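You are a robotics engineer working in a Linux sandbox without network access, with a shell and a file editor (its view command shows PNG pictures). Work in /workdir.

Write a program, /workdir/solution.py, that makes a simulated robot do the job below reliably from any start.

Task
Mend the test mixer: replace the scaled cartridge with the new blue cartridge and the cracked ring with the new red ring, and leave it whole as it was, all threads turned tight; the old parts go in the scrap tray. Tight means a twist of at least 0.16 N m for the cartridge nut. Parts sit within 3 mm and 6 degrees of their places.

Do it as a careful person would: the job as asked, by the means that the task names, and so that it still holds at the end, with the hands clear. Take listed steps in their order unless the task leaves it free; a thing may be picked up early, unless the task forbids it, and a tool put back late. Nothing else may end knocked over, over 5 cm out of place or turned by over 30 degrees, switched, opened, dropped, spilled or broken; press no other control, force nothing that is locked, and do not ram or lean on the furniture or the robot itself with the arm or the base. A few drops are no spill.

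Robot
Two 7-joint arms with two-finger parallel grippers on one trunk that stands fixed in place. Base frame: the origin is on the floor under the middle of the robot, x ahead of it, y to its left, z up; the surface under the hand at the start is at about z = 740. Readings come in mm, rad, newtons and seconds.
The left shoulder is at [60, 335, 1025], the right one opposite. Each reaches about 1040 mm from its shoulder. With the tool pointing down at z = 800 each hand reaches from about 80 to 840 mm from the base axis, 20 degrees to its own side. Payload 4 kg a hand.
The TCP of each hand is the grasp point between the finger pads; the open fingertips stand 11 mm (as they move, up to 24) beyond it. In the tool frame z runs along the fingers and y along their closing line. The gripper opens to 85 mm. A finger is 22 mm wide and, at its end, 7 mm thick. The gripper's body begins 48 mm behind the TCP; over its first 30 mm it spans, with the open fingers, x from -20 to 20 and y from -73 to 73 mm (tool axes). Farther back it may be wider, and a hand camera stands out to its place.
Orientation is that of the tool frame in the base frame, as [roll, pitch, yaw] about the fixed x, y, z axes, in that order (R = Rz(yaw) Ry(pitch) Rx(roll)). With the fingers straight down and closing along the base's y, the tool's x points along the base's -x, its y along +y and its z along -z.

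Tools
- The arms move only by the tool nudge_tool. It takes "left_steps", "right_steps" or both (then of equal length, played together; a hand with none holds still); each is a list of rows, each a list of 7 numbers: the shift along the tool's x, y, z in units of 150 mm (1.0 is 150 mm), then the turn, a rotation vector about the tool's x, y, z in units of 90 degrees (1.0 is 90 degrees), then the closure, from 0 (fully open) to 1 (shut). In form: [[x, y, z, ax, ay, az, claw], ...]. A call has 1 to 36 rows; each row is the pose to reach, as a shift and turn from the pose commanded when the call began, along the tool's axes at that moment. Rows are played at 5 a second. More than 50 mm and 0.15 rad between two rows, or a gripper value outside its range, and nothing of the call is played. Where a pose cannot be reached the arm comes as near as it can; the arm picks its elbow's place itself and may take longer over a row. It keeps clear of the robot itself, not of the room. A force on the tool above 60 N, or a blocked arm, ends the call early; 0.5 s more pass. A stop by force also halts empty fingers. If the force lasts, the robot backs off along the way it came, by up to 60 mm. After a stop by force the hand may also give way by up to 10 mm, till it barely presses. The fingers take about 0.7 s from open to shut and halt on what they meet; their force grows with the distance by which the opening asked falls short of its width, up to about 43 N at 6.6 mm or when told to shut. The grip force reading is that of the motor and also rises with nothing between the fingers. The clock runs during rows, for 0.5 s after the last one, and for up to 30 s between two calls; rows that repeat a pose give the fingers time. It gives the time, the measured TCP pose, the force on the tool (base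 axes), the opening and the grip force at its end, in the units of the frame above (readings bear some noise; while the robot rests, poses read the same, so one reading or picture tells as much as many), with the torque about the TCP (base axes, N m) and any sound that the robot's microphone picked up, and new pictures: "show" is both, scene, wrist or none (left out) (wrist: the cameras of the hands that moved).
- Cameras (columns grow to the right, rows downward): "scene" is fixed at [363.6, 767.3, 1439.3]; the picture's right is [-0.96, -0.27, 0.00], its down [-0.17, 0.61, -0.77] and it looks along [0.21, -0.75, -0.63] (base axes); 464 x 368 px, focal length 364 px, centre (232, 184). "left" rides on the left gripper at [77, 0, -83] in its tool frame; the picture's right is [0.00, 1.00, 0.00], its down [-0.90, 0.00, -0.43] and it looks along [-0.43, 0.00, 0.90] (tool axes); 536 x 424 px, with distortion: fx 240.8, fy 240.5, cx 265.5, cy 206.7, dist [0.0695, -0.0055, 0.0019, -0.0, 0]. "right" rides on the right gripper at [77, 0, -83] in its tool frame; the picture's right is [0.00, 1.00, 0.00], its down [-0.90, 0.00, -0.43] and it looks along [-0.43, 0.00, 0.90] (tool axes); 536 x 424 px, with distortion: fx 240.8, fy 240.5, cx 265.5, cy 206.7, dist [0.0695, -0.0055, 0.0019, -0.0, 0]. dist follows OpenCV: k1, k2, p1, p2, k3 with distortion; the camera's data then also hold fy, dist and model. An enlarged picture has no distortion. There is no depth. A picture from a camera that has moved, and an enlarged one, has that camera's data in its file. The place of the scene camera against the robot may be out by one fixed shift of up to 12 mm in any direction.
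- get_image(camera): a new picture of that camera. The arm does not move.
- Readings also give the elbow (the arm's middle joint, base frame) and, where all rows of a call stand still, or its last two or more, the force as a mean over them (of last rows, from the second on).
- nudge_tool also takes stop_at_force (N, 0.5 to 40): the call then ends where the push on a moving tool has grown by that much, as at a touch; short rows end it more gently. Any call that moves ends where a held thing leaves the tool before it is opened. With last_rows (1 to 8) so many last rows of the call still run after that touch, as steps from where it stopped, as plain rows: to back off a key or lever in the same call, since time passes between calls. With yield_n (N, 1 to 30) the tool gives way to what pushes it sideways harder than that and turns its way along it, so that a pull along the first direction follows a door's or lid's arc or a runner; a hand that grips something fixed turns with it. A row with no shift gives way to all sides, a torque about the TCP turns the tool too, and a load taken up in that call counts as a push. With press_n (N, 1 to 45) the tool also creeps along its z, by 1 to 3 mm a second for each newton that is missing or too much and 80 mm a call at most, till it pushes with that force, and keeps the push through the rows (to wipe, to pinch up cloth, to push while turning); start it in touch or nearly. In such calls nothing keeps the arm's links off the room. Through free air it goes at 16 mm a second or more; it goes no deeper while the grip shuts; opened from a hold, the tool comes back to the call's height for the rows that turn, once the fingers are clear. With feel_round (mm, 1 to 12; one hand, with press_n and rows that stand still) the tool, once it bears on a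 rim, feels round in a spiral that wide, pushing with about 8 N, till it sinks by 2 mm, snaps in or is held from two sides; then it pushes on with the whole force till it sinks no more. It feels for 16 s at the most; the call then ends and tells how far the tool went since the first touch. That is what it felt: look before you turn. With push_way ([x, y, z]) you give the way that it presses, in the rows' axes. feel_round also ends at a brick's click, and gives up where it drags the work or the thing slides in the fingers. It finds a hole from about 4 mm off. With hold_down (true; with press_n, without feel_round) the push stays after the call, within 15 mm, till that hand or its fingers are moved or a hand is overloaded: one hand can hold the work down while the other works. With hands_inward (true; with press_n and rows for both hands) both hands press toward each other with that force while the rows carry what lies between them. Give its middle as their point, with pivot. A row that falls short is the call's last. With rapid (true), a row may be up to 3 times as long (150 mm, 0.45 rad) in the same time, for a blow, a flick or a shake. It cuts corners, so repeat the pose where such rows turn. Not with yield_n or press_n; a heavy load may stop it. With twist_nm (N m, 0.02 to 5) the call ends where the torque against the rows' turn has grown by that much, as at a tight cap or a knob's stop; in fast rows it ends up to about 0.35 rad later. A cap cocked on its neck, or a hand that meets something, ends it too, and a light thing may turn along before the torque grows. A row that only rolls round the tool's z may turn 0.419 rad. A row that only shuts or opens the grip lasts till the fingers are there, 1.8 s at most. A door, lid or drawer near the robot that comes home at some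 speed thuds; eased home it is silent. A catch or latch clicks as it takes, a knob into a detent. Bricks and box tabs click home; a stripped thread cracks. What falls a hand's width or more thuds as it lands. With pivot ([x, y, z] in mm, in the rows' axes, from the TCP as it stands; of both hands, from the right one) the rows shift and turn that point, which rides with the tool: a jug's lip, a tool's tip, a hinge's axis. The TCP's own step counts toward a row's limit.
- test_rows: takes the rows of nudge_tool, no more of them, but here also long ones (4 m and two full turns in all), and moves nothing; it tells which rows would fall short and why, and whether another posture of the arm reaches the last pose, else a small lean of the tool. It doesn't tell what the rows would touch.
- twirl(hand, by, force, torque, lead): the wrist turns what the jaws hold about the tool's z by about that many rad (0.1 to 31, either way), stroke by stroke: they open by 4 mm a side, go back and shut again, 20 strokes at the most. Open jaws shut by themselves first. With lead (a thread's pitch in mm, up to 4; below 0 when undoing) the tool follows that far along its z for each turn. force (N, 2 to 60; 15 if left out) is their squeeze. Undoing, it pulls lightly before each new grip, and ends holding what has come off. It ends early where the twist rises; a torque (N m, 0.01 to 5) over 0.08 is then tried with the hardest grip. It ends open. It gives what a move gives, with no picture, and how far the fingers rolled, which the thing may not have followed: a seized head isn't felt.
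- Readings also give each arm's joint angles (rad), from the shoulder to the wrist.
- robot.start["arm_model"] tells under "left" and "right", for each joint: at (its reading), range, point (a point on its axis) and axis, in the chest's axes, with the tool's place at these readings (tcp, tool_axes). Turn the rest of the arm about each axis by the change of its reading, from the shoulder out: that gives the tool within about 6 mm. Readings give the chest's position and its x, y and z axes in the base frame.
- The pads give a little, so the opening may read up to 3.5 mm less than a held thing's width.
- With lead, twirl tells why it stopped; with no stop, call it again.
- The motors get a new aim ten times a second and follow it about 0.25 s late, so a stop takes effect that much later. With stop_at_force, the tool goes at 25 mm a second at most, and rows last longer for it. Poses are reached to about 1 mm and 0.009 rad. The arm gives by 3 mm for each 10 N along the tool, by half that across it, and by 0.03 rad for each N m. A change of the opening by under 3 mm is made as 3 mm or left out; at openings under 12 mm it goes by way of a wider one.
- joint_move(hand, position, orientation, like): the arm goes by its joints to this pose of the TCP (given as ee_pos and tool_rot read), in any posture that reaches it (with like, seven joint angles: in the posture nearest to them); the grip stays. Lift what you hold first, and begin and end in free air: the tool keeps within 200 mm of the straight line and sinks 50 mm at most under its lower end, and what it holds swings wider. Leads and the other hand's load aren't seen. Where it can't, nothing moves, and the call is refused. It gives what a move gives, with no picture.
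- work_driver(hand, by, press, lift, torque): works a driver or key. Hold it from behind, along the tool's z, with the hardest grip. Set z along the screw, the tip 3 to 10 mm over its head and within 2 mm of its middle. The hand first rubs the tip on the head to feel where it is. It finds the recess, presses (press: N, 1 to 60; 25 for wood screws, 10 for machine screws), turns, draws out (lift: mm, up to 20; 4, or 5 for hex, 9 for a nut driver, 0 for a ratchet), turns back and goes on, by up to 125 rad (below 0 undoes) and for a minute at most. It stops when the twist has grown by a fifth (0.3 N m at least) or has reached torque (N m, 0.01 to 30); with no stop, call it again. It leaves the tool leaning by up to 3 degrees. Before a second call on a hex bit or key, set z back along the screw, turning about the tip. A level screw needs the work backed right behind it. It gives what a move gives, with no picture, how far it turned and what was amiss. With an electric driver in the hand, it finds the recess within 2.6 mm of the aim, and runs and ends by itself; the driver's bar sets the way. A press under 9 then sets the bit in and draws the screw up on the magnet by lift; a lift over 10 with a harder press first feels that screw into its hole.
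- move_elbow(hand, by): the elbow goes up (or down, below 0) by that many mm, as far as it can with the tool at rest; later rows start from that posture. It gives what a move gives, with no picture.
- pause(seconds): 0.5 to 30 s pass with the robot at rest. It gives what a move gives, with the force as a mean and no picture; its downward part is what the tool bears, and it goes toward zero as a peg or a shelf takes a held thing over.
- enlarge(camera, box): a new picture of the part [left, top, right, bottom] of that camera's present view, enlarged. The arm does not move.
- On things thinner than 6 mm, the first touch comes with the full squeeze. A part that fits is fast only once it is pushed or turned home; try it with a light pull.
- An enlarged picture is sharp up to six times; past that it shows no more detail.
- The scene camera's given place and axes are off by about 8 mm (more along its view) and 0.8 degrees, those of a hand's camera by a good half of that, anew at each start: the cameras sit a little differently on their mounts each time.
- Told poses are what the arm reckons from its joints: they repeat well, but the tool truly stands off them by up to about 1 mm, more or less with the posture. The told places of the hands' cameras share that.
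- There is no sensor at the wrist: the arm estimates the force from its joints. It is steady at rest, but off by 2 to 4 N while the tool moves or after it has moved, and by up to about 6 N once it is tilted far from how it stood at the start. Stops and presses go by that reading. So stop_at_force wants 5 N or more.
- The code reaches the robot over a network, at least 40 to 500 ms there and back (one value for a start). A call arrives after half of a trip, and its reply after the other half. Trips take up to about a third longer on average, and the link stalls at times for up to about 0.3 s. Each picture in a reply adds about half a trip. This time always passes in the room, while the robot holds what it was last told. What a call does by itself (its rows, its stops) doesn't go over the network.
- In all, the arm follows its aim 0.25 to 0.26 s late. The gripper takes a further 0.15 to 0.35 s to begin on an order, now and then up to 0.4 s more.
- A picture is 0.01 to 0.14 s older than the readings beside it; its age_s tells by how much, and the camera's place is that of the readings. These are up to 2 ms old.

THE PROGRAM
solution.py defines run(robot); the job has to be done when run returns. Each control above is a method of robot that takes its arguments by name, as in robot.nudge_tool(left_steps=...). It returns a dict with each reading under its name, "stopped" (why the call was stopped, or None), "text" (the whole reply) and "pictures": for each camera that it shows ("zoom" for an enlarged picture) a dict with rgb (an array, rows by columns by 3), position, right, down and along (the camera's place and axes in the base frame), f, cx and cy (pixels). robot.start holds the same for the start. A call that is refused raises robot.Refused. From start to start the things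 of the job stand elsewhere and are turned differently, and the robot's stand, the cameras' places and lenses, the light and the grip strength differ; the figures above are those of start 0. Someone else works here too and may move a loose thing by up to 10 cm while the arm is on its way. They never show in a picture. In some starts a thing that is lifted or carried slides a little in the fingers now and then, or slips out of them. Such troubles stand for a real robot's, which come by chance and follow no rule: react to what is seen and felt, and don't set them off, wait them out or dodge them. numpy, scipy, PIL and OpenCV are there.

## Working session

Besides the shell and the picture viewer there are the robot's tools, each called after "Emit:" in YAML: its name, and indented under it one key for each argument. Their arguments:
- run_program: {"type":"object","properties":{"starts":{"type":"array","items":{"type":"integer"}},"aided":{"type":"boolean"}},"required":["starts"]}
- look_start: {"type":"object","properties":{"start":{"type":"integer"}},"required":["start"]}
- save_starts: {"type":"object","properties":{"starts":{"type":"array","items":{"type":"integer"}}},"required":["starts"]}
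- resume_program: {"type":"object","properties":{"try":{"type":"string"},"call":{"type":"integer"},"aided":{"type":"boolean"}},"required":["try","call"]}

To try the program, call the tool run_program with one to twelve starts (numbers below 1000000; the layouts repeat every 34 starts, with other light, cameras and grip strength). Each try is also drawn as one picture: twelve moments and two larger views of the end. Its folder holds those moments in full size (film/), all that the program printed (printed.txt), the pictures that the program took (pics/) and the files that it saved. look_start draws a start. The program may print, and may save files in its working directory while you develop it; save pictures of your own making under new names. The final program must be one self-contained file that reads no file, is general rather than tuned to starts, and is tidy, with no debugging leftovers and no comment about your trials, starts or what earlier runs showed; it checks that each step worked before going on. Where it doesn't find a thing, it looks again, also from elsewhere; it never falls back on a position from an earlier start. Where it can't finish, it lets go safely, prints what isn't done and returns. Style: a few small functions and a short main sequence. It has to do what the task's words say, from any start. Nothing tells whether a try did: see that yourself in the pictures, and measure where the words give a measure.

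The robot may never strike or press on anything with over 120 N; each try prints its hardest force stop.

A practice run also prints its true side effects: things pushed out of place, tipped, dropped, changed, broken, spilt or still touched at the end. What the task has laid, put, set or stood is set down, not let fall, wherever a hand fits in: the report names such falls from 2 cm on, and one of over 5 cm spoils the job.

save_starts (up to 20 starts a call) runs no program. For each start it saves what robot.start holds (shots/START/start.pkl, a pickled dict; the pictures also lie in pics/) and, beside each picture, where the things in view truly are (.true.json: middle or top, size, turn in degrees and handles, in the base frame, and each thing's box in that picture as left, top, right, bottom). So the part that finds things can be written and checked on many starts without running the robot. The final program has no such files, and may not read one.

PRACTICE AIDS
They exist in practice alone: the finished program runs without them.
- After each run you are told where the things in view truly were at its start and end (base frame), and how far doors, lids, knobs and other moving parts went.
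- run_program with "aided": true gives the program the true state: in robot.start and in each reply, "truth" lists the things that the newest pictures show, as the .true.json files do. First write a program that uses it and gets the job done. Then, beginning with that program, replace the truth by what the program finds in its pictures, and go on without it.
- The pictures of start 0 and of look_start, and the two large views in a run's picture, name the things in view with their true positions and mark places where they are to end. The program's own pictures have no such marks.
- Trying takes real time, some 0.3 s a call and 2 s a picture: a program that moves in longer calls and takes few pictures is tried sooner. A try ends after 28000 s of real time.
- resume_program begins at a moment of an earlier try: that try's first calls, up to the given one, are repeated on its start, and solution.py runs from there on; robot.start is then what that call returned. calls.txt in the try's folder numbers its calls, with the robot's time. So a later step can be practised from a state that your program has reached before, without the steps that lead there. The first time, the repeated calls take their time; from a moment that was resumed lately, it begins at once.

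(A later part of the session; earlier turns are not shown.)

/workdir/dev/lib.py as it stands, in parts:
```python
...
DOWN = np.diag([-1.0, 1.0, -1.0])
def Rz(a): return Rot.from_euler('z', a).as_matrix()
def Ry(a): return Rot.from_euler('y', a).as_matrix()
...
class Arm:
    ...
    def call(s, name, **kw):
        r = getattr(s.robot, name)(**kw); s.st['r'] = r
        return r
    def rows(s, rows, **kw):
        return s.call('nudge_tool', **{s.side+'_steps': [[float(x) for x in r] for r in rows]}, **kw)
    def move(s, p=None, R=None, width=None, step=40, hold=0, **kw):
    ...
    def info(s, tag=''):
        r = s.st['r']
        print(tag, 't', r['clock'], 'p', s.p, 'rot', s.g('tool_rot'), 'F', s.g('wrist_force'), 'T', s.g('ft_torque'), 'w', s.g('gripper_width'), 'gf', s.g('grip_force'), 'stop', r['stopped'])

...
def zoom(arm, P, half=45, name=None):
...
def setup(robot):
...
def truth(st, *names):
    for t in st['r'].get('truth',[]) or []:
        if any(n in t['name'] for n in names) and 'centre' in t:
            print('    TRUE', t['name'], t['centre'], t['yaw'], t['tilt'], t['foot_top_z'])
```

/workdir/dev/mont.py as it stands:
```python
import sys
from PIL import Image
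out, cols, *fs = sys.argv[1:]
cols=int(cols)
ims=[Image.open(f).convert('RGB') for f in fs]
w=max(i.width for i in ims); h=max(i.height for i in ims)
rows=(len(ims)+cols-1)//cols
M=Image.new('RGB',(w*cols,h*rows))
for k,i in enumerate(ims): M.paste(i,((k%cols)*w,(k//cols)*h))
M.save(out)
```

```bash
cd /workdir/runs/008_start0; head -5 printed.txt; tail -4 calls.txt; python3 ../../dev/mont.py /tmp/a.png 4 a?.png
```

```text
up t 241.3 p [630.3  -0.1 964.5] rot [ 3.136  0.002 -2.799] F [-0.6 -2.2 -0.9] T [ 0.46 -0.11 -0.01] w 48.7 gf 42.5 stop None
    TRUE cartridge nut [630.0, 0.0, 947.0] 109.0 0 [929.0, 965.0]
down t 248.9 p [ 430.2 -239.9  775.2] rot [-3.14   0.    -3.138] F [-0.5 -1.5  2.6] T [ 0.32 -0.12 -0.01] w 48.7 gf 42.5 stop stopped in row 1 (right hand): the force on the tool changed by as much as was asked; the commanded pose now lies on the row's line, as far along as the tool got
open t 250.9 p [ 430.7 -240.1  775.4] rot [-3.14   0.    -3.138] F [ 0.2 -1.5  2. ] T [0.38 0.11 0.02] w 84.7 gf 0.0 stop None
 t 259.1 p [629.7  -0.7 892.1] rot [ 3.14   0.002 -3.14 ] F [ 0.5 -0.6  0.9] T [ 0.14 -0.02 -0.16] w 60.0 gf 0.1 stop None
102 287.0 s nudge_tool
103 288.9 s nudge_tool
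104 291.2 s nudge_tool
105 291.5 s enlarge
```

View /tmp/a.png

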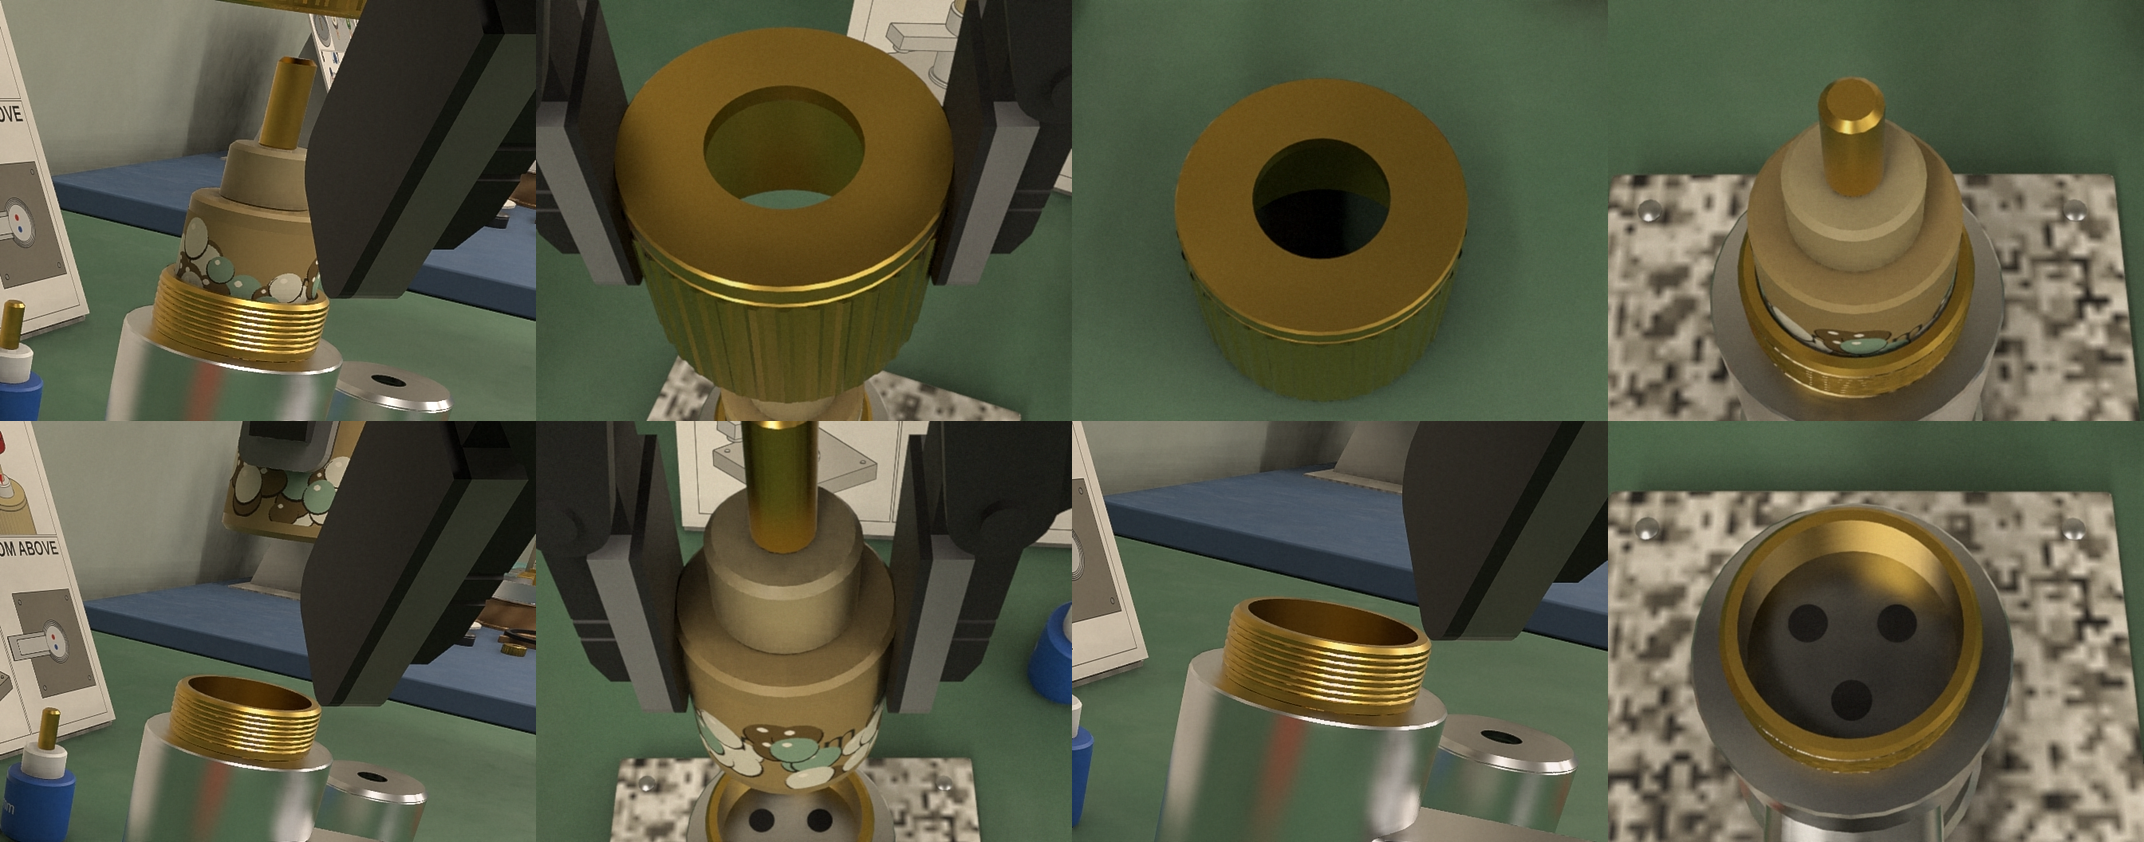

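```bash
cd /workdir; cat > dev/e1.py <<'E'
def run(robot):
    st,R,L=setup(robot)
    R.claw=0
    R.move([660,-128,930],DOWN)
    R.move([750,-128,860],DOWN@Ry(-0.2),width=60); R.info()
    print(st['r']['text'])
    R.move([760,-128,781],DOWN,hold=1); R.info()
    R.move(width=0,hold=3); R.info('grip')
    R.move([750,-128,830],DOWN); R.info()
    R.move([660,-128,950],DOWN); R.info()
    R.move([630,0,1000],DOWN,show='both'); R.info(); truth(st,'blue')
    zoom(L,[630,0,970],50,'a0')
    zoom(R,R.p,100,'a1')
    R.move([630,0,915],DOWN,hold=1); R.info()
    R.move([630,0,885],DOWN,stop_at_force=6,show='both'); R.info(); truth(st,'blue')
    r=R.rows([[0,0,0,0,0,0,1]]*6,press_n=15,show='both'); R.info('press'); truth(st,'blue'); print(r['text'].split('chest axes')[1])
    R.move(width=85,hold=2); R.info('open')
    R.move([630,0,960],DOWN,show='both'); truth(st,'blue')
    zoom(L,[630,0,885],60,'a2')
    R.move([430,-240,960],DOWN)
    R.move([430,-240,775],DOWN,hold=1)
    R.move(width=0,hold=3); R.info('grip')
    R.move([430,-240,960],DOWN)
    R.move([630,0,960],DOWN,show='both'); truth(st,'nut')
    R.move([630,0,930],DOWN,hold=1); R.info()
    R.move([630,0,885],DOWN,stop_at_force=6,show='both'); R.info('touch'); truth(st,'nut','blue')
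    zoom(L,[630,0,875],60,'a3')
    for k in range(6):
        r=R.call('twirl',hand='right',by=6.28,force=25,lead=1.5,torque=0.35); R.info('twirl'); print(r['text'].split('chest axes')[1])
        robot.get_image(camera='scene')
        zoom(L,[630,0,870],70,f'b{k}')
        if r['stopped']: break
    R.move(width=85,hold=2,show='both'); truth(st,'nut','blue')
E
cat dev/lib.py dev/e1.py > solution.py
```

```text
(no output)
```

Emit:
resume_program:
  try: "008_start0"
  call: 104
  aided: true

```text
start 0: the program ran to its end; ended at 441 s after 33 calls; force stops 0; side effects: none; picture: runs/009_start0/film.png
truly, at the start (base frame, mm): blue cartridge middle [760.0, -128.0, 774.0], turned 128.0 degrees; red ring middle [521.0, -303.0, 745.0], turned -178.0 degrees; tap shroud middle [630.0, 0.0, 878.0], turned -90.0 degrees; mixer lever middle [595.0, 0.0, 916.0], turned -90.0 degrees; scrap tray top [607.0, 352.0, 744.0], turned -110.0 degrees; scrap tray middle [607.0, 352.0, 757.0], turned -110.0 degrees
truly, at the end (base frame, mm): blue cartridge middle [630.0, 0.0, 886.0], turned 127.0 degrees; red ring middle [521.0, -303.0, 745.0], turned -178.0 degrees; cartridge nut middle [630.0, 0.0, 872.0], turned 91.0 degrees; tap shroud middle [620.0, -220.0, 766.0], turned -90.0 degrees; mixer lever middle [466.0, -150.0, 752.0], turned -90.0 degrees; scaled cartridge middle [401.0, 0.0, 774.0], turned -90.0 degrees; cracked ring middle [451.0, -62.0, 745.0], turned -90.0 degrees; scrap tray top [607.0, 352.0, 744.0], turned -110.0 degrees; scrap tray middle [607.0, 352.0, 757.0], turned -110.0 degrees; leaflet middle [935.0, -155.0, 873.0], turned -94.0 degrees
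ot [-3.14   0.002 -3.14 ] F [ 0.  -0.9 -0.6] T [ 0.3  -0.03  0.  ] w 34.3 gf 42.6 stop None
 t 310.3 p [630.5   0.1 893.9] rot [3.141 0.007 3.141] F [ 1.6 -0.6  2.5] T [ 0.24  0.18 -0.05] w 34.3 gf 43.4 stop stopped in row 1 (right hand): the force on the tool changed by as much as was asked; the commanded pose now lies on the row's line, as far along as the tool got
    TRUE blue cartridge [630.0, 0.0, 886.0] 127.0 0 [852.0, 919.0]
press t 312.6 p [630.6   0.2 893.8] rot [3.141 0.007 3.141] F [-0.4 -2.8 14.3] T [ 0.21  0.16 -0.02] w 34.3 gf 43.6 stop None
    TRUE blue cartridge [630.0, 0.0, 885.0] 127.0 0 [852.0, 919.0]
: [[1.0, 0.0, 0.0003], [0.0, 1.0, 0.0], [-0.0003, 0.0, 1.0]]
open t 315.5 p [631.5   0.5 893.8] rot [3.141 0.007 3.141] F [ 1.  -1.6  0.2] T [0.38 0.11 0.  ] w 85.2 gf 0.1 stop None
    TRUE blue cartridge [629.0, 0.0, 886.0] 127.0 0 [852.0, 919.0]
grip t 324.8 p [ 429.6 -239.8  774.5] rot [-3.138 -0.005 -3.14 ] F [-0.9  0.2 -1.1] T [ 0.12 -0.13 -0.05] w 48.7 gf 41.4 stop None
    TRUE cartridge nut [632.0, -1.0, 944.0] 89.0 0 [925.0, 962.0]
 t 330.8 p [630.5   0.1 929.6] rot [-3.141  0.004  3.136] F [ 0.4 -1.3 -0.9] T [ 0.26  0.04 -0.03] w 48.7 gf 41.1 stop None
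touch t 333.5 p [628.9   0.5 893.5] rot [-3.141  0.002 -3.138] F [-0.5  0.3  0.4] T [ 0.21 -0.11 -0.05] w 48.7 gf 41.4 stop stopped in row 2 (right hand): the force on the tool changed by as much as was asked; the commanded pose now lies on the row's line, as far along as the tool got
    TRUE blue cartridge [630.0, 0.0, 886.0] 127.0 0 [852.0, 919.0]
    TRUE cartridge nut [630.0, 0.0, 877.0] 89.0 0 [859.0, 895.0]
twirl t 358.1 p [629.8   0.5 892.2] rot [-3.141  0.001  0.004] F [ 0.6 -0.5 -1. ] T [0.11 0.1  0.03] w 72.7 gf 0.1 stop None
: [[1.0, 0.0, 0.0], [0.0, 1.0, 0.0], [0.0, 0.0, 1.0]]
fingers rolled: 6.283
strokes: 3
twirl t 394.1 p [630.7   0.4 891.7] rot [-3.138  0.005  0.004] F [ 0.3 -0.4 -0.6] T [ 0.14 -0.12 -0.07] w 72.7 gf 0.0 stop None
: [[1.0, 0.0, 0.0], [0.0, 1.0, 0.0], [0.0, 0.0, 1.0]]
fingers rolled: 6.283
strokes: 4
twirl t 438.3 p [630.8   0.4 890.4] rot [-3.135  0.007  0.021] F [ 0.7 -1.5 -1.1] T [ 0.34  0.07 -0.13] w 72.7 gf 0.0 stop the twist at the wrist rose to the torque asked for
: [[1.0, 0.0, 0.0], [0.0, 1.0, 0.0], [0.0, 0.0, 1.0]]
fingers rolled: 5.707
strokes: 5
stopped: the twist at the wrist rose to the torque asked for
    TRUE blue cartridge [630.0, 0.0, 886.0] 127.0 0 [852.0, 919.0]
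    TRUE cartridge nut [630.0, 0.0, 872.0] 91.0 0 [854.0, 890.0]
```

```bash
cd /workdir/runs/009_start0; cat printed.txt | grep -v "^left_\|^chest"; tail -4 calls.txt; python3 ../../dev/mont.py /tmp/a.png 4 a?.png b?.png
```

```text
 t 294.4 p [ 750.  -129.9  859.2] rot [-3.138  0.192  3.138] F [ 0.  -1.6  0.1] T [ 0.33  0.   -0.03] w 60.0 gf 0.0 stop None
clock: 294.4
right_ee_pos: [750.0, -129.9, 859.2]
right_tool_rot: [-3.138, 0.192, 3.138]
right_wrist_force: [0.0, -1.6, 0.1]
right_ft_torque: [0.33, 0.0, -0.03]
right_gripper_width: 60.0
right_grip_force: 0.0
right_joint angles: [0.155, 1.065, -0.464, 0.803, 0.517, 1.176, 2.615]
right_elbow: [422.8, -278.8, 1231.0]
right joints allow a turn about the tool's z of: [6.283, -0.524]
 t 296.1 p [ 761.3 -127.2  781.2] rot [ 3.142  0.01  -3.14 ] F [ 1.  -1.6  1.9] T [ 0.32  0.01 -0.04] w 60.0 gf 0.0 stop None
grip t 298.3 p [ 761.6 -127.3  782.3] rot [ 3.142  0.012 -3.14 ] F [ 1.1 -1.7  1.9] T [ 0.33  0.01 -0.04] w 34.3 gf 42.5 stop None
 t 299.6 p [ 749.7 -128.8  829.6] rot [-3.138 -0.002 -3.14 ] F [ 1.7 -0.4 -1.4] T [ 0.07  0.27 -0.01] w 34.3 gf 43.1 stop None
 t 301.9 p [ 660.7 -127.5  949.1] rot [ 3.136 -0.002 -3.14 ] F [ 0.4 -0.1 -0.8] T [ 0.06 -0.02 -0.11] w 34.3 gf 43.1 stop None
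 t 304.4 p [ 631.    -0.1 1001.4] rot [-3.14   0.002  3.133] F [ 0.3  0.4 -2. ] T [ 0.1   0.   -0.03] w 34.3 gf 43.0 stop None
    TRUE blue cartridge [630.0, 0.0, 993.0] 127.0 1 [959.0, 1027.0]
 t 308.2 p [628.9   0.6 914.4] rot [-3.14   0.002 -3.14 ] F [ 0.  -0.9 -0.6] T [ 0.3  -0.03  0.  ] w 34.3 gf 42.6 stop None
 t 310.3 p [630.5   0.1 893.9] rot [3.141 0.007 3.141] F [ 1.6 -0.6  2.5] T [ 0.24  0.18 -0.05] w 34.3 gf 43.4 stop stopped in row 1 (right hand): the force on the tool changed by as much as was asked; the commanded pose now lies on the row's line, as far along as the tool got
    TRUE blue cartridge [630.0, 0.0, 886.0] 127.0 0 [852.0, 919.0]
press t 312.6 p [630.6   0.2 893.8] rot [3.141 0.007 3.141] F [-0.4 -2.8 14.3] T [ 0.21  0.16 -0.02] w 34.3 gf 43.6 stop None
    TRUE blue cartridge [630.0, 0.0, 885.0] 127.0 0 [852.0, 919.0]
: [[1.0, 0.0, 0.0003], [0.0, 1.0, 0.0], [-0.0003, 0.0, 1.0]]
open t 315.5 p [631.5   0.5 893.8] rot [3.141 0.007 3.141] F [ 1.  -1.6  0.2] T [0.38 0.11 0.  ] w 85.2 gf 0.1 stop None
    TRUE blue cartridge [629.0, 0.0, 886.0] 127.0 0 [852.0, 919.0]
grip t 324.8 p [ 429.6 -239.8  774.5] rot [-3.138 -0.005 -3.14 ] F [-0.9  0.2 -1.1] T [ 0.12 -0.13 -0.05] w 48.7 gf 41.4 stop None
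    TRUE cartridge nut [632.0, -1.0, 944.0] 89.0 0 [925.0, 962.0]
 t 330.8 p [630.5   0.1 929.6] rot [-3.141  0.004  3.136] F [ 0.4 -1.3 -0.9] T [ 0.26  0.04 -0.03] w 48.7 gf 41.1 stop None
touch t 333.5 p [628.9   0.5 893.5] rot [-3.141  0.002 -3.138] F [-0.5  0.3  0.4] T [ 0.21 -0.11 -0.05] w 48.7 gf 41.4 stop stopped in row 2 (right hand): the force on the tool changed by as much as was asked; the commanded pose now lies on the row's line, as far along as the tool got
    TRUE blue cartridge [630.0, 0.0, 886.0] 127.0 0 [852.0, 919.0]
    TRUE cartridge nut [630.0, 0.0, 877.0] 89.0 0 [859.0, 895.0]
twirl t 358.1 p [629.8   0.5 892.2] rot [-3.141  0.001  0.004] F [ 0.6 -0.5 -1. ] T [0.11 0.1  0.03] w 72.7 gf 0.1 stop None
: [[1.0, 0.0, 0.0], [0.0, 1.0, 0.0], [0.0, 0.0, 1.0]]
fingers rolled: 6.283
strokes: 3
twirl t 394.1 p [630.7   0.4 891.7] rot [-3.138  0.005  0.004] F [ 0.3 -0.4 -0.6] T [ 0.14 -0.12 -0.07] w 72.7 gf 0.0 stop None
: [[1.0, 0.0, 0.0], [0.0, 1.0, 0.0], [0.0, 0.0, 1.0]]
fingers rolled: 6.283
strokes: 4
twirl t 438.3 p [630.8   0.4 890.4] rot [-3.135  0.007  0.021] F [ 0.7 -1.5 -1.1] T [ 0.34  0.07 -0.13] w 72.7 gf 0.0 stop the twist at the wrist rose to the torque asked for
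: [[1.0, 0.0, 0.0], [0.0, 1.0, 0.0], [0.0, 0.0, 1.0]]
fingers rolled: 5.707
strokes: 5
stopped: the twist at the wrist rose to the torque asked for
    TRUE blue cartridge [630.0, 0.0, 886.0] 127.0 0 [852.0, 919.0]
    TRUE cartridge nut [630.0, 0.0, 872.0] 91.0 0 [854.0, 890.0]
134 438.3 s twirl
135 438.6 s get_image
136 439.0 s enlarge
137 441.0 s nudge_tool
```

View /tmp/a.png

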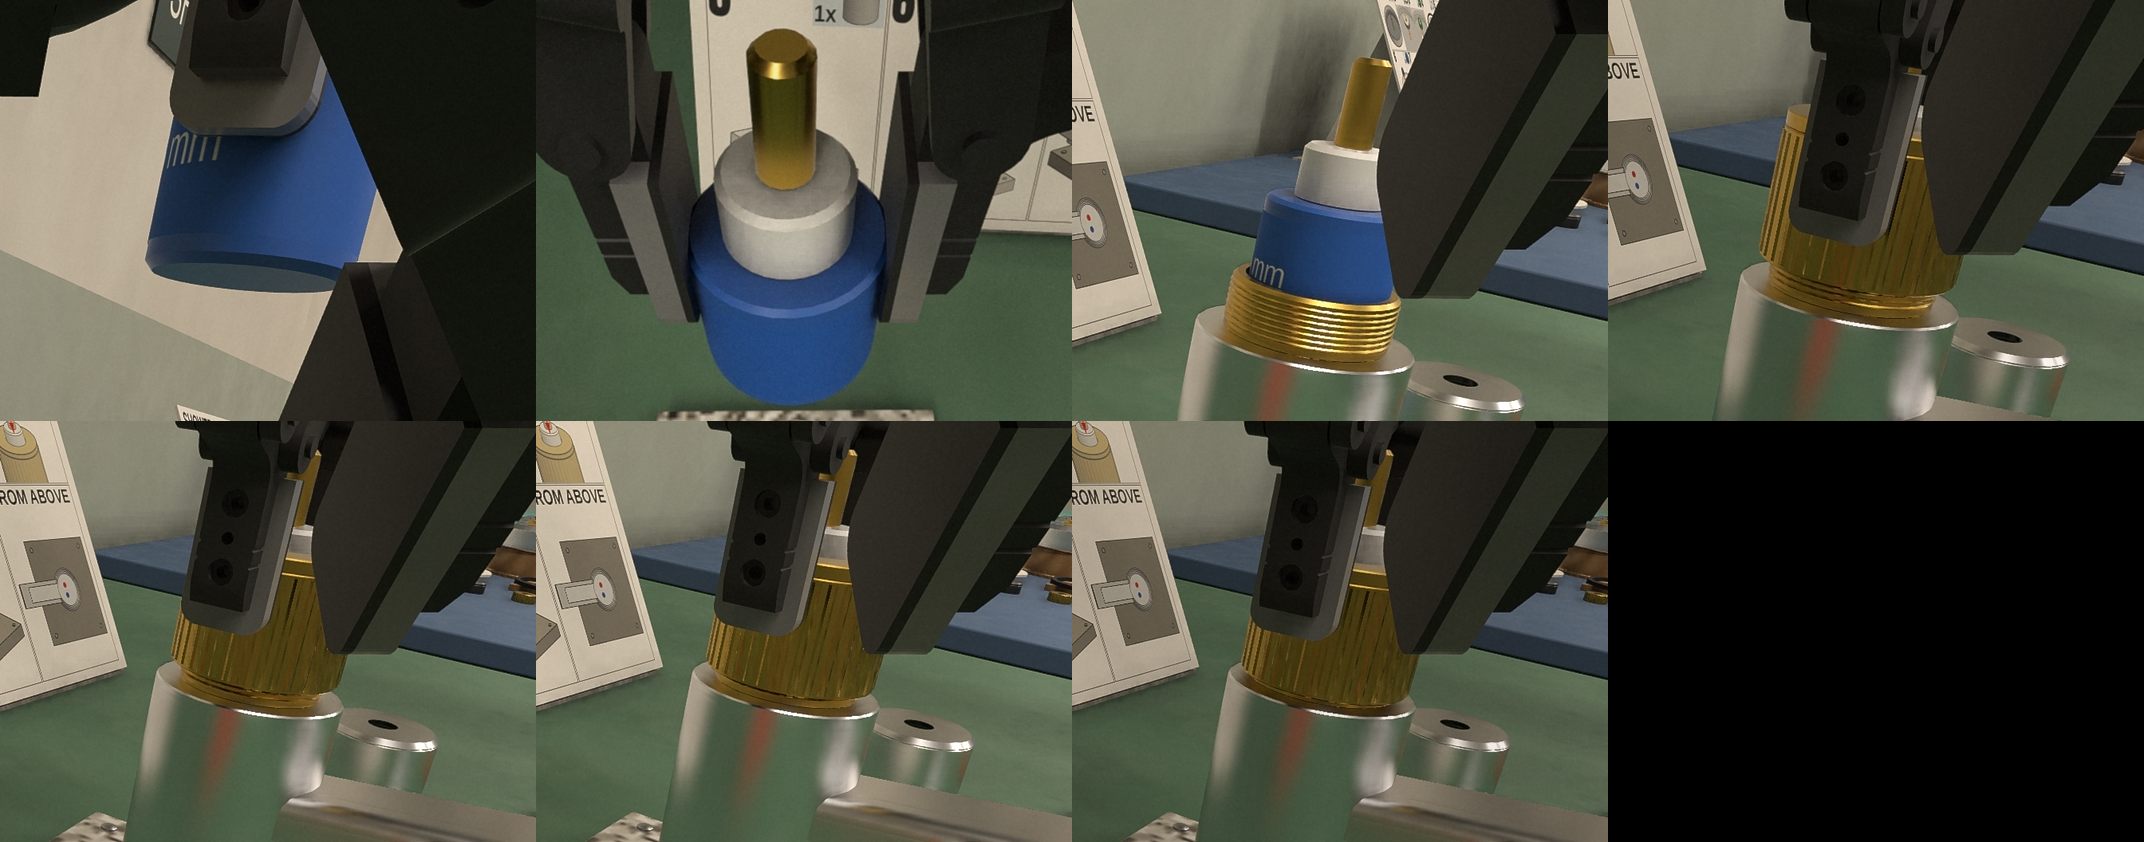

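```bash
cd /workdir; cat > dev/e1.py <<'E'
def ex(r): print('   >>', r['text'].split('chest axes')[1].split('\n',1)[1:] )
def seat(R,st,name,top,bottom,N=20):
    R.move([630,0,top],DOWN,hold=1); R.info()
    R.move([630,0,bottom],DOWN,stop_at_force=5,show='wrist'); R.info('touch'); truth(st,name)
    for n in (6,12,20,30):
        r=R.rows([[0,0,0,0,0,0,1]]*4,press_n=n); R.info(f'press {n}'); ex(r)
    R.move(width=85,hold=2,show='wrist'); R.info('open'); truth(st,name)
def run(robot):
    st,R,L=setup(robot)
    R.claw=0
    R.move([630,0,960])
    print(st['r']['text'].split('right_joint')[1])
    R.move([521,-303,960],Rz(1.5)@DOWN)
    R.move([521,-303,900],DOWN); R.info()
    print(st['r']['text'].split('right_joint')[1])
    R.move([521,-303,765.5],DOWN,hold=1,width=55); R.info()
    R.move(width=0,hold=3); R.info('grip')
    R.move([521,-303,960],DOWN)
    R.move([630,0,960],DOWN,show='wrist'); truth(st,'red')
    zoom(R,R.p-[0,0,20],70,'a0')
    seat(R,st,'red',935,908)
    R.move([630,0,960],DOWN)
    zoom(R,[630,0,900],60,'a1')
    R.move([620,-220,960],DOWN)
    R.move([620,-220,783],DOWN,hold=1)
    R.move(width=0,hold=3); R.info('grip')
    R.move([620,-220,975],DOWN)
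    R.move([630,0,975],DOWN,show='wrist'); truth(st,'shroud')
    zoom(R,R.p-[0,0,0],110,'a2')
    seat(R,st,'shroud',950,888)
    R.move([630,0,960],DOWN)
    zoom(L,[630,0,880],70,'a3')
    R.move([500,-150,960],DOWN)
    R.move([501,-150,763],DOWN,hold=1)
    R.move(width=0,hold=3); R.info('grip')
    R.move([500,-150,965],DOWN)
    R.move([630,0,965],DOWN,show='wrist'); truth(st,'lever')
    zoom(R,R.p-[0,0,0],110,'a4')
    seat(R,st,'lever',948,920)
    R.move([630,0,990],DOWN,show='both');truth(st,'')
    zoom(L,[630,0,880],70,'a5')
E
cat dev/lib.py dev/e1.py > solution.py
```

```text
(no output)
```

Emit:
resume_program:
  try: "009_start0"
  call: 137
  aided: true

```text
start 0: the program ran to its end; ended at 449 s after 47 calls; force stops 0; side effects: none; picture: runs/010_start0/film.png
truly, at the start (base frame, mm): blue cartridge middle [760.0, -128.0, 774.0], turned 128.0 degrees; red ring middle [521.0, -303.0, 745.0], turned -178.0 degrees; tap shroud middle [630.0, 0.0, 878.0], turned -90.0 degrees; mixer lever middle [595.0, 0.0, 916.0], turned -90.0 degrees; scrap tray top [607.0, 352.0, 744.0], turned -110.0 degrees; scrap tray middle [607.0, 352.0, 757.0], turned -110.0 degrees
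truly, at the end (base frame, mm): blue cartridge middle [633.0, 7.0, 890.0], turned 114.0 degrees; red ring middle [510.0, -312.0, 745.0], turned -177.0 degrees; cartridge nut middle [546.0, 213.0, 764.0], turned 165.0 degrees; tap shroud middle [892.0, -424.0, 768.0], turned 25.0 degrees; mixer lever middle [501.0, -183.0, 752.0], turned -93.0 degrees; scaled cartridge middle [401.0, 0.0, 774.0], turned -90.0 degrees; cracked ring middle [451.0, -62.0, 745.0], turned -90.0 degrees; scrap tray top [607.0, 365.0, 744.0], turned -111.0 degrees; scrap tray middle [607.0, 365.0, 757.0], turned -111.0 degrees; leaflet middle [935.0, -155.0, 873.0], turned -94.0 degrees
gf 42.5 stop None
   >> []
press 12 t 416.9 p [626.1 -58.6 933.4] rot [ 3.14   0.005 -3.135] F [ 1.  -0.8  0.7] T [ 0.2   0.17 -0.08] w 55.7 gf 43.2 stop None
   >> []
press 20 t 418.6 p [626.3 -58.4 912.3] rot [ 3.14   0.005 -3.135] F [0.  0.4 1. ] T [ 0.08 -0.07 -0.11] w 55.7 gf 42.6 stop None
   >> []
press 30 t 420.2 p [626.1 -58.4 893.7] rot [ 3.123  0.014 -3.131] F [-2.2 -2.6  8. ] T [ 0.77 -0.21  0.06] w 55.7 gf 41.9 stop None
   >> []
open t 422.6 p [626.4 -60.4 892.8] rot [ 3.124  0.014 -3.133] F [-1.2 -3.8 -1.4] T [ 0.08 -0.15 -0.03] w 85.7 gf 0.0 stop None
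    TRUE tap shroud [757.0, -479.0, 769.0] 22.0 92 [730.0, 807.0]
grip t 430.8 p [ 501.6 -151.2  763. ] rot [-3.14   0.003 -3.14 ] F [-0.4 -1.9 -0.4] T [ 0.42 -0.09 -0.05] w 51.6 gf 42.5 stop None
    TRUE mixer lever [563.0, -36.0, 953.0] -92.0 0 [940.0, 965.0]
 t 437.0 p [599.  -35.5 963.7] rot [3.136 0.002 3.14 ] F [-0.6 -1.  -1.8] T [ 0.29 -0.21 -0.03] w 51.6 gf 42.4 stop None
touch t 438.2 p [602.8 -30.8 955.6] rot [ 3.135  0.012 -3.127] F [ 0.8 -2.8  0.5] T [0.54 0.07 0.05] w 51.6 gf 42.6 stop None
    TRUE mixer lever [567.0, -31.0, 944.0] -91.0 1 [931.0, 957.0]
press 6 t 440.0 p [603.1 -31.2 948.7] rot [ 3.135  0.012 -3.127] F [-0.4 -1.3 -0.4] T [ 0.21 -0.11 -0.03] w 51.6 gf 42.1 stop None
   >> []
press 12 t 441.6 p [603.5 -31.  932.5] rot [ 3.135  0.011 -3.127] F [ 2.1 -0.7  0.3] T [0.24 0.23 0.02] w 51.6 gf 42.0 stop None
   >> []
press 20 t 443.2 p [603.6 -31.  911.6] rot [ 3.135  0.012 -3.127] F [ 1.  -1.8  0.9] T [0.35 0.15 0.01] w 51.6 gf 42.2 stop None
   >> []
press 30 t 444.8 p [602.3 -31.3 889.2] rot [ 3.133  0.011 -3.13 ] F [-2.8 -4.2  3.5] T [0.28 0.07 0.  ] w 51.6 gf 42.9 stop None
   >> []
open t 447.0 p [601.8 -31.3 888.6] rot [ 3.133  0.012 -3.13 ] F [ 1.2 -1.1  2.1] T [ 0.29  0.14 -0.09] w 84.7 gf 0.1 stop None
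    TRUE mixer lever [501.0, -183.0, 752.0] -93.0 0 [740.0, 764.0]
    TRUE blue cartridge [633.0, 7.0, 890.0] 114.0 17 [851.0, 930.0]
    TRUE red ring [510.0, -312.0, 745.0] -177.0 0 [740.0, 750.0]
    TRUE cartridge nut [663.0, 118.0, 779.0] -148.0 97 [743.0, 816.0]
    TRUE tap shroud [892.0, -424.0, 768.0] 25.0 90 [739.0, 797.0]
    TRUE mixer lever [501.0, -183.0, 752.0] -93.0 0 [740.0, 764.0]
    TRUE scaled cartridge [401.0, 0.0, 774.0] -90.0 0 [740.0, 807.0]
    TRUE cracked ring [451.0, -62.0, 745.0] -90.0 0 [740.0, 750.0]
    TRUE scrap tray [607.0, 352.0, 757.0] -110.0 0 [740.0, 775.0]
    TRUE leaflet [935.0, -155.0, 873.0] -94.0 0 [740.0, 1005.0]
```

```bash
cd /workdir/runs/010_start0; cat printed.txt | grep -v "^left_\|^chest" | cut -c1-170; tail -4 calls.txt; python3 ../../dev/mont.py /tmp/a.png 3 a?.png
```

```text
 angles: [0.487, 0.951, -0.136, 0.627, 0.115, 1.56, 0.3]
right_elbow: [365.2, -175.0, 1270.1]
right joints allow a turn about the tool's z of: [3.491, -2.967]
 t 378.1 p [ 521.4 -302.7  900.4] rot [-3.14   0.002  3.136] F [ 1.2 -1.1  1.2] T [ 0.13  0.18 -0.03] w 85.2 gf 0.1 stop None
 angles: [0.569, 0.602, 0.794, 1.7, -0.483, 1.045, -2.761]
right_elbow: [267.9, -206.0, 1369.0]
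right joints allow a turn about the tool's z of: [0.873, -6.283]
 t 380.0 p [ 521.3 -304.7  769. ] rot [-3.133  0.005 -3.138] F [-0.8 -2.5 11.1] T [-0.15  0.18 -0.06] w 55.9 gf 3.0 stop None
grip t 382.0 p [ 523.5 -304.   773.8] rot [ 3.142  0.002 -3.137] F [-0.5 -1.5  1.2] T [ 0.27 -0.12 -0.1 ] w 0.0 gf 32.9 stop stopped in row 1 (right hand): the held thing
    TRUE red ring [510.0, -312.0, 745.0] -177.0 0 [740.0, 750.0]
 t 388.0 p [614.  -41.1 939.6] rot [-3.142  0.001 -3.138] F [ 2.  -2.5 -0.4] T [0.48 0.22 0.  ] w 0.0 gf 33.3 stop None
touch t 389.0 p [614.4 -38.8 938.2] rot [ 3.141  0.002 -3.129] F [ 0.2 -2.7  1.1] T [ 0.46  0.01 -0.1 ] w 0.0 gf 33.3 stop None
    TRUE red ring [510.0, -312.0, 745.0] -177.0 0 [740.0, 750.0]
press 6 t 390.7 p [614.3 -38.  932. ] rot [ 3.141  0.002 -3.129] F [ 0.5 -1.8  2. ] T [ 0.43 -0.03  0.  ] w 0.0 gf 32.8 stop None
   >> []
press 12 t 392.4 p [614.5 -38.5 919.8] rot [ 3.141  0.002 -3.129] F [ 0.2 -1.2  0.5] T [ 0.19 -0.03 -0.05] w 0.0 gf 32.8 stop None
   >> []
press 20 t 394.0 p [614.5 -38.7 901.9] rot [ 3.135  0.007 -3.128] F [-0.4 -1.6  7.5] T [ 0.44  0.17 -0.05] w 0.0 gf 33.2 stop None
   >> []
press 30 t 395.6 p [614.9 -38.3 899.9] rot [ 3.11   0.026 -3.128] F [-4.7 -3.6 27.8] T [ 1.13 -0.33  0.09] w 0.0 gf 32.9 stop None
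   >> []
open t 398.3 p [614.1 -39.7 902. ] rot [ 3.096  0.028 -3.122] F [-4.4 -5.3  4.5] T [0.39 0.1  0.12] w 84.7 gf 0.1 stop None
    TRUE red ring [510.0, -312.0, 745.0] -177.0 0 [740.0, 750.0]
grip t 406.3 p [ 619.7 -219.8  783.2] rot [-3.14   0.002  3.142] F [-0.7 -0.2  2.1] T [ 0.05  0.01 -0.1 ] w 55.7 gf 42.9 stop None
    TRUE tap shroud [628.0, -68.0, 957.0] -90.0 0 [931.0, 983.0]
 t 412.4 p [626.1 -64.  973.1] rot [-3.14  -0.004 -3.135] F [ 1.1 -0.3 -1.5] T [ 0.15  0.   -0.13] w 55.7 gf 43.0 stop None
touch t 413.7 p [625.8 -58.7 964. ] rot [ 3.14   0.005 -3.135] F [-0.9 -1.9 -1.8] T [ 0.39 -0.14 -0.13] w 55.7 gf 42.7 stop None
    TRUE tap shroud [627.0, -59.0, 947.0] -90.0 0 [920.0, 973.0]
press 6 t 415.4 p [626.2 -58.3 951.6] rot [ 3.14   0.005 -3.135] F [ 0.5 -0.4  0.3] T [ 0.21  0.13 -0.04] w 55.7 gf 42.5 stop None
   >> []
press 12 t 416.9 p [626.1 -58.6 933.4] rot [ 3.14   0.005 -3.135] F [ 1.  -0.8  0.7] T [ 0.2   0.17 -0.08] w 55.7 gf 43.2 stop None
   >> []
press 20 t 418.6 p [626.3 -58.4 912.3] rot [ 3.14   0.005 -3.135] F [0.  0.4 1. ] T [ 0.08 -0.07 -0.11] w 55.7 gf 42.6 stop None
   >> []
press 30 t 420.2 p [626.1 -58.4 893.7] rot [ 3.123  0.014 -3.131] F [-2.2 -2.6  8. ] T [ 0.77 -0.21  0.06] w 55.7 gf 41.9 stop None
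   >> []
open t 422.6 p [626.4 -60.4 892.8] rot [ 3.124  0.014 -3.133] F [-1.2 -3.8 -1.4] T [ 0.08 -0.15 -0.03] w 85.7 gf 0.0 stop None
    TRUE tap shroud [757.0, -479.0, 769.0] 22.0 92 [730.0, 807.0]
grip t 430.8 p [ 501.6 -151.2  763. ] rot [-3.14   0.003 -3.14 ] F [-0.4 -1.9 -0.4] T [ 0.42 -0.09 -0.05] w 51.6 gf 42.5 stop None
    TRUE mixer lever [563.0, -36.0, 953.0] -92.0 0 [940.0, 965.0]
 t 437.0 p [599.  -35.5 963.7] rot [3.136 0.002 3.14 ] F [-0.6 -1.  -1.8] T [ 0.29 -0.21 -0.03] w 51.6 gf 42.4 stop None
touch t 438.2 p [602.8 -30.8 955.6] rot [ 3.135  0.012 -3.127] F [ 0.8 -2.8  0.5] T [0.54 0.07 0.05] w 51.6 gf 42.6 stop None
    TRUE mixer lever [567.0, -31.0, 944.0] -91.0 1 [931.0, 957.0]
press 6 t 440.0 p [603.1 -31.2 948.7] rot [ 3.135  0.012 -3.127] F [-0.4 -1.3 -0.4] T [ 0.21 -0.11 -0.03] w 51.6 gf 42.1 stop None
   >> []
press 12 t 441.6 p [603.5 -31.  932.5] rot [ 3.135  0.011 -3.127] F [ 2.1 -0.7  0.3] T [0.24 0.23 0.02] w 51.6 gf 42.0 stop None
   >> []
press 20 t 443.2 p [603.6 -31.  911.6] rot [ 3.135  0.012 -3.127] F [ 1.  -1.8  0.9] T [0.35 0.15 0.01] w 51.6 gf 42.2 stop None
   >> []
press 30 t 444.8 p [602.3 -31.3 889.2] rot [ 3.133  0.011 -3.13 ] F [-2.8 -4.2  3.5] T [0.28 0.07 0.  ] w 51.6 gf 42.9 stop None
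   >> []
open t 447.0 p [601.8 -31.3 888.6] rot [ 3.133  0.012 -3.13 ] F [ 1.2 -1.1  2.1] T [ 0.29  0.14 -0.09] w 84.7 gf 0.1 stop None
    TRUE mixer lever [501.0, -183.0, 752.0] -93.0 0 [740.0, 764.0]
    TRUE blue cartridge [633.0, 7.0, 890.0] 114.0 17 [851.0, 930.0]
    TRUE red ring [510.0, -312.0, 745.0] -177.0 0 [740.0, 750.0]
    TRUE cartridge nut [663.0, 118.0, 779.0] -148.0 97 [743.0, 816.0]
    TRUE tap shroud [892.0, -424.0, 768.0] 25.0 90 [739.0, 797.0]
    TRUE mixer lever [501.0, -183.0, 752.0] -93.0 0 [740.0, 764.0]
    TRUE scaled cartridge [401.0, 0.0, 774.0] -90.0 0 [740.0, 807.0]
    TRUE cracked ring [451.0, -62.0, 745.0] -90.0 0 [740.0, 750.0]
    TRUE scrap tray [607.0, 352.0, 757.0] -110.0 0 [740.0, 775.0]
    TRUE leaflet [935.0, -155.0, 873.0] -94.0 0 [740.0, 1005.0]
181 444.8 s nudge_tool
182 447.0 s nudge_tool
183 448.1 s nudge_tool
184 448.7 s enlarge
```

View /tmp/a.png

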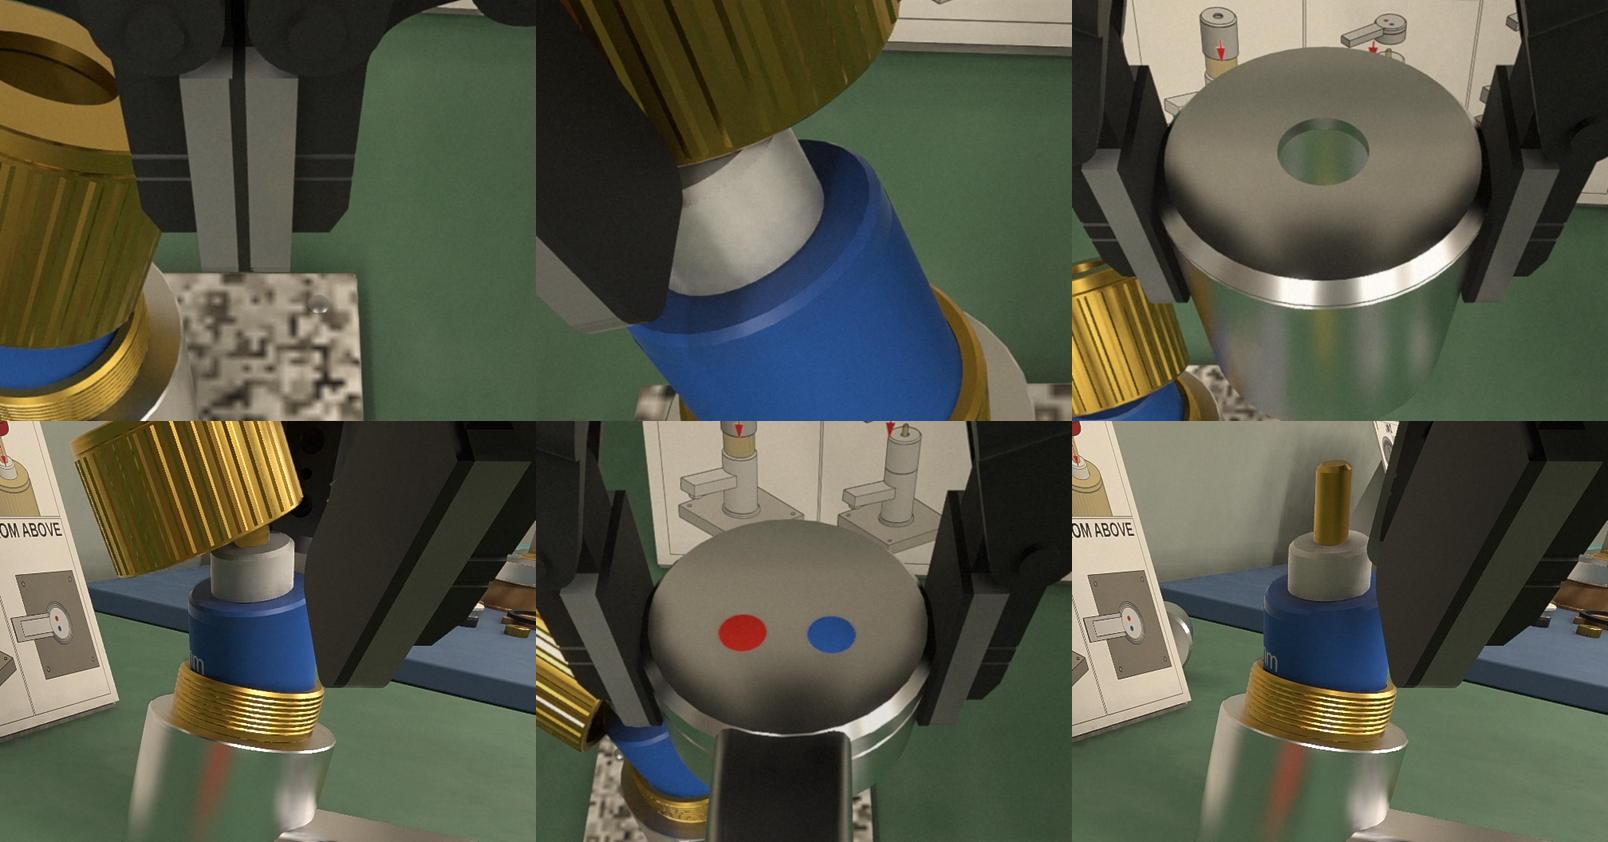

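```bash
cd /workdir/runs; paste <(sed -n 55,140p 009_start0/calls.txt) <(sed -n 55,140p 010_start0/calls.txt) | awk 'NR<16||NR>66'; head -5 010_start0/printed.txt
```

```text
55 85.9 s nudge_tool	55 85.9 s nudge_tool
56 87.9 s nudge_tool	56 87.9 s nudge_tool
57 89.9 s nudge_tool	57 89.9 s nudge_tool
58 91.8 s nudge_tool	58 91.8 s nudge_tool
59 93.7 s nudge_tool	59 93.7 s nudge_tool
60 94.2 s enlarge	60 94.2 s enlarge
61 96.0 s nudge_tool	61 96.0 s nudge_tool
62 136.1 s twirl	62 136.1 s twirl
63 136.5 s enlarge	63 136.5 s enlarge
64 177.2 s twirl	64 177.2 s twirl
65 177.6 s enlarge	65 177.6 s enlarge
66 218.3 s twirl	66 218.3 s twirl
67 218.6 s enlarge	67 218.6 s enlarge
68 239.9 s twirl	68 239.9 s twirl
69 241.3 s nudge_tool	69 241.3 s nudge_tool
121 322.3 s nudge_tool	121 321.5 s nudge_tool
122 324.8 s nudge_tool	122 323.8 s nudge_tool
123 326.6 s nudge_tool	123 325.6 s nudge_tool
124 329.1 s nudge_tool	124 328.3 s nudge_tool
125 330.8 s nudge_tool	125 329.9 s nudge_tool
126 333.5 s nudge_tool	126 331.5 s nudge_tool
127 334.1 s enlarge	127 332.1 s enlarge
128 358.1 s twirl	128 359.5 s twirl
129 358.5 s get_image	129 359.8 s get_image
130 358.9 s enlarge	130 360.2 s enlarge
131 394.1 s twirl	131 362.9 s twirl
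132 394.3 s get_image	132 363.2 s get_image
133 394.8 s enlarge	133 363.7 s enlarge
134 438.3 s twirl	134 366.2 s twirl
135 438.6 s get_image	135 366.5 s get_image
136 439.0 s enlarge	136 366.9 s enlarge
137 441.0 s nudge_tool	137 369.3 s nudge_tool
	138 370.6 s nudge_tool
	139 375.0 s nudge_tool
	140 378.1 s nudge_tool
 angles: [0.487, 0.951, -0.136, 0.627, 0.115, 1.56, 0.3]
right_elbow: [365.2, -175.0, 1270.1]
right joints allow a turn about the tool's z of: [3.491, -2.967]
chest position: [0.0, -0.1, 1024.7]
chest axes: [[1.0, 0.0, 0.0], [0.0, 1.0, 0.0], [0.0, 0.0, 1.0]]
```

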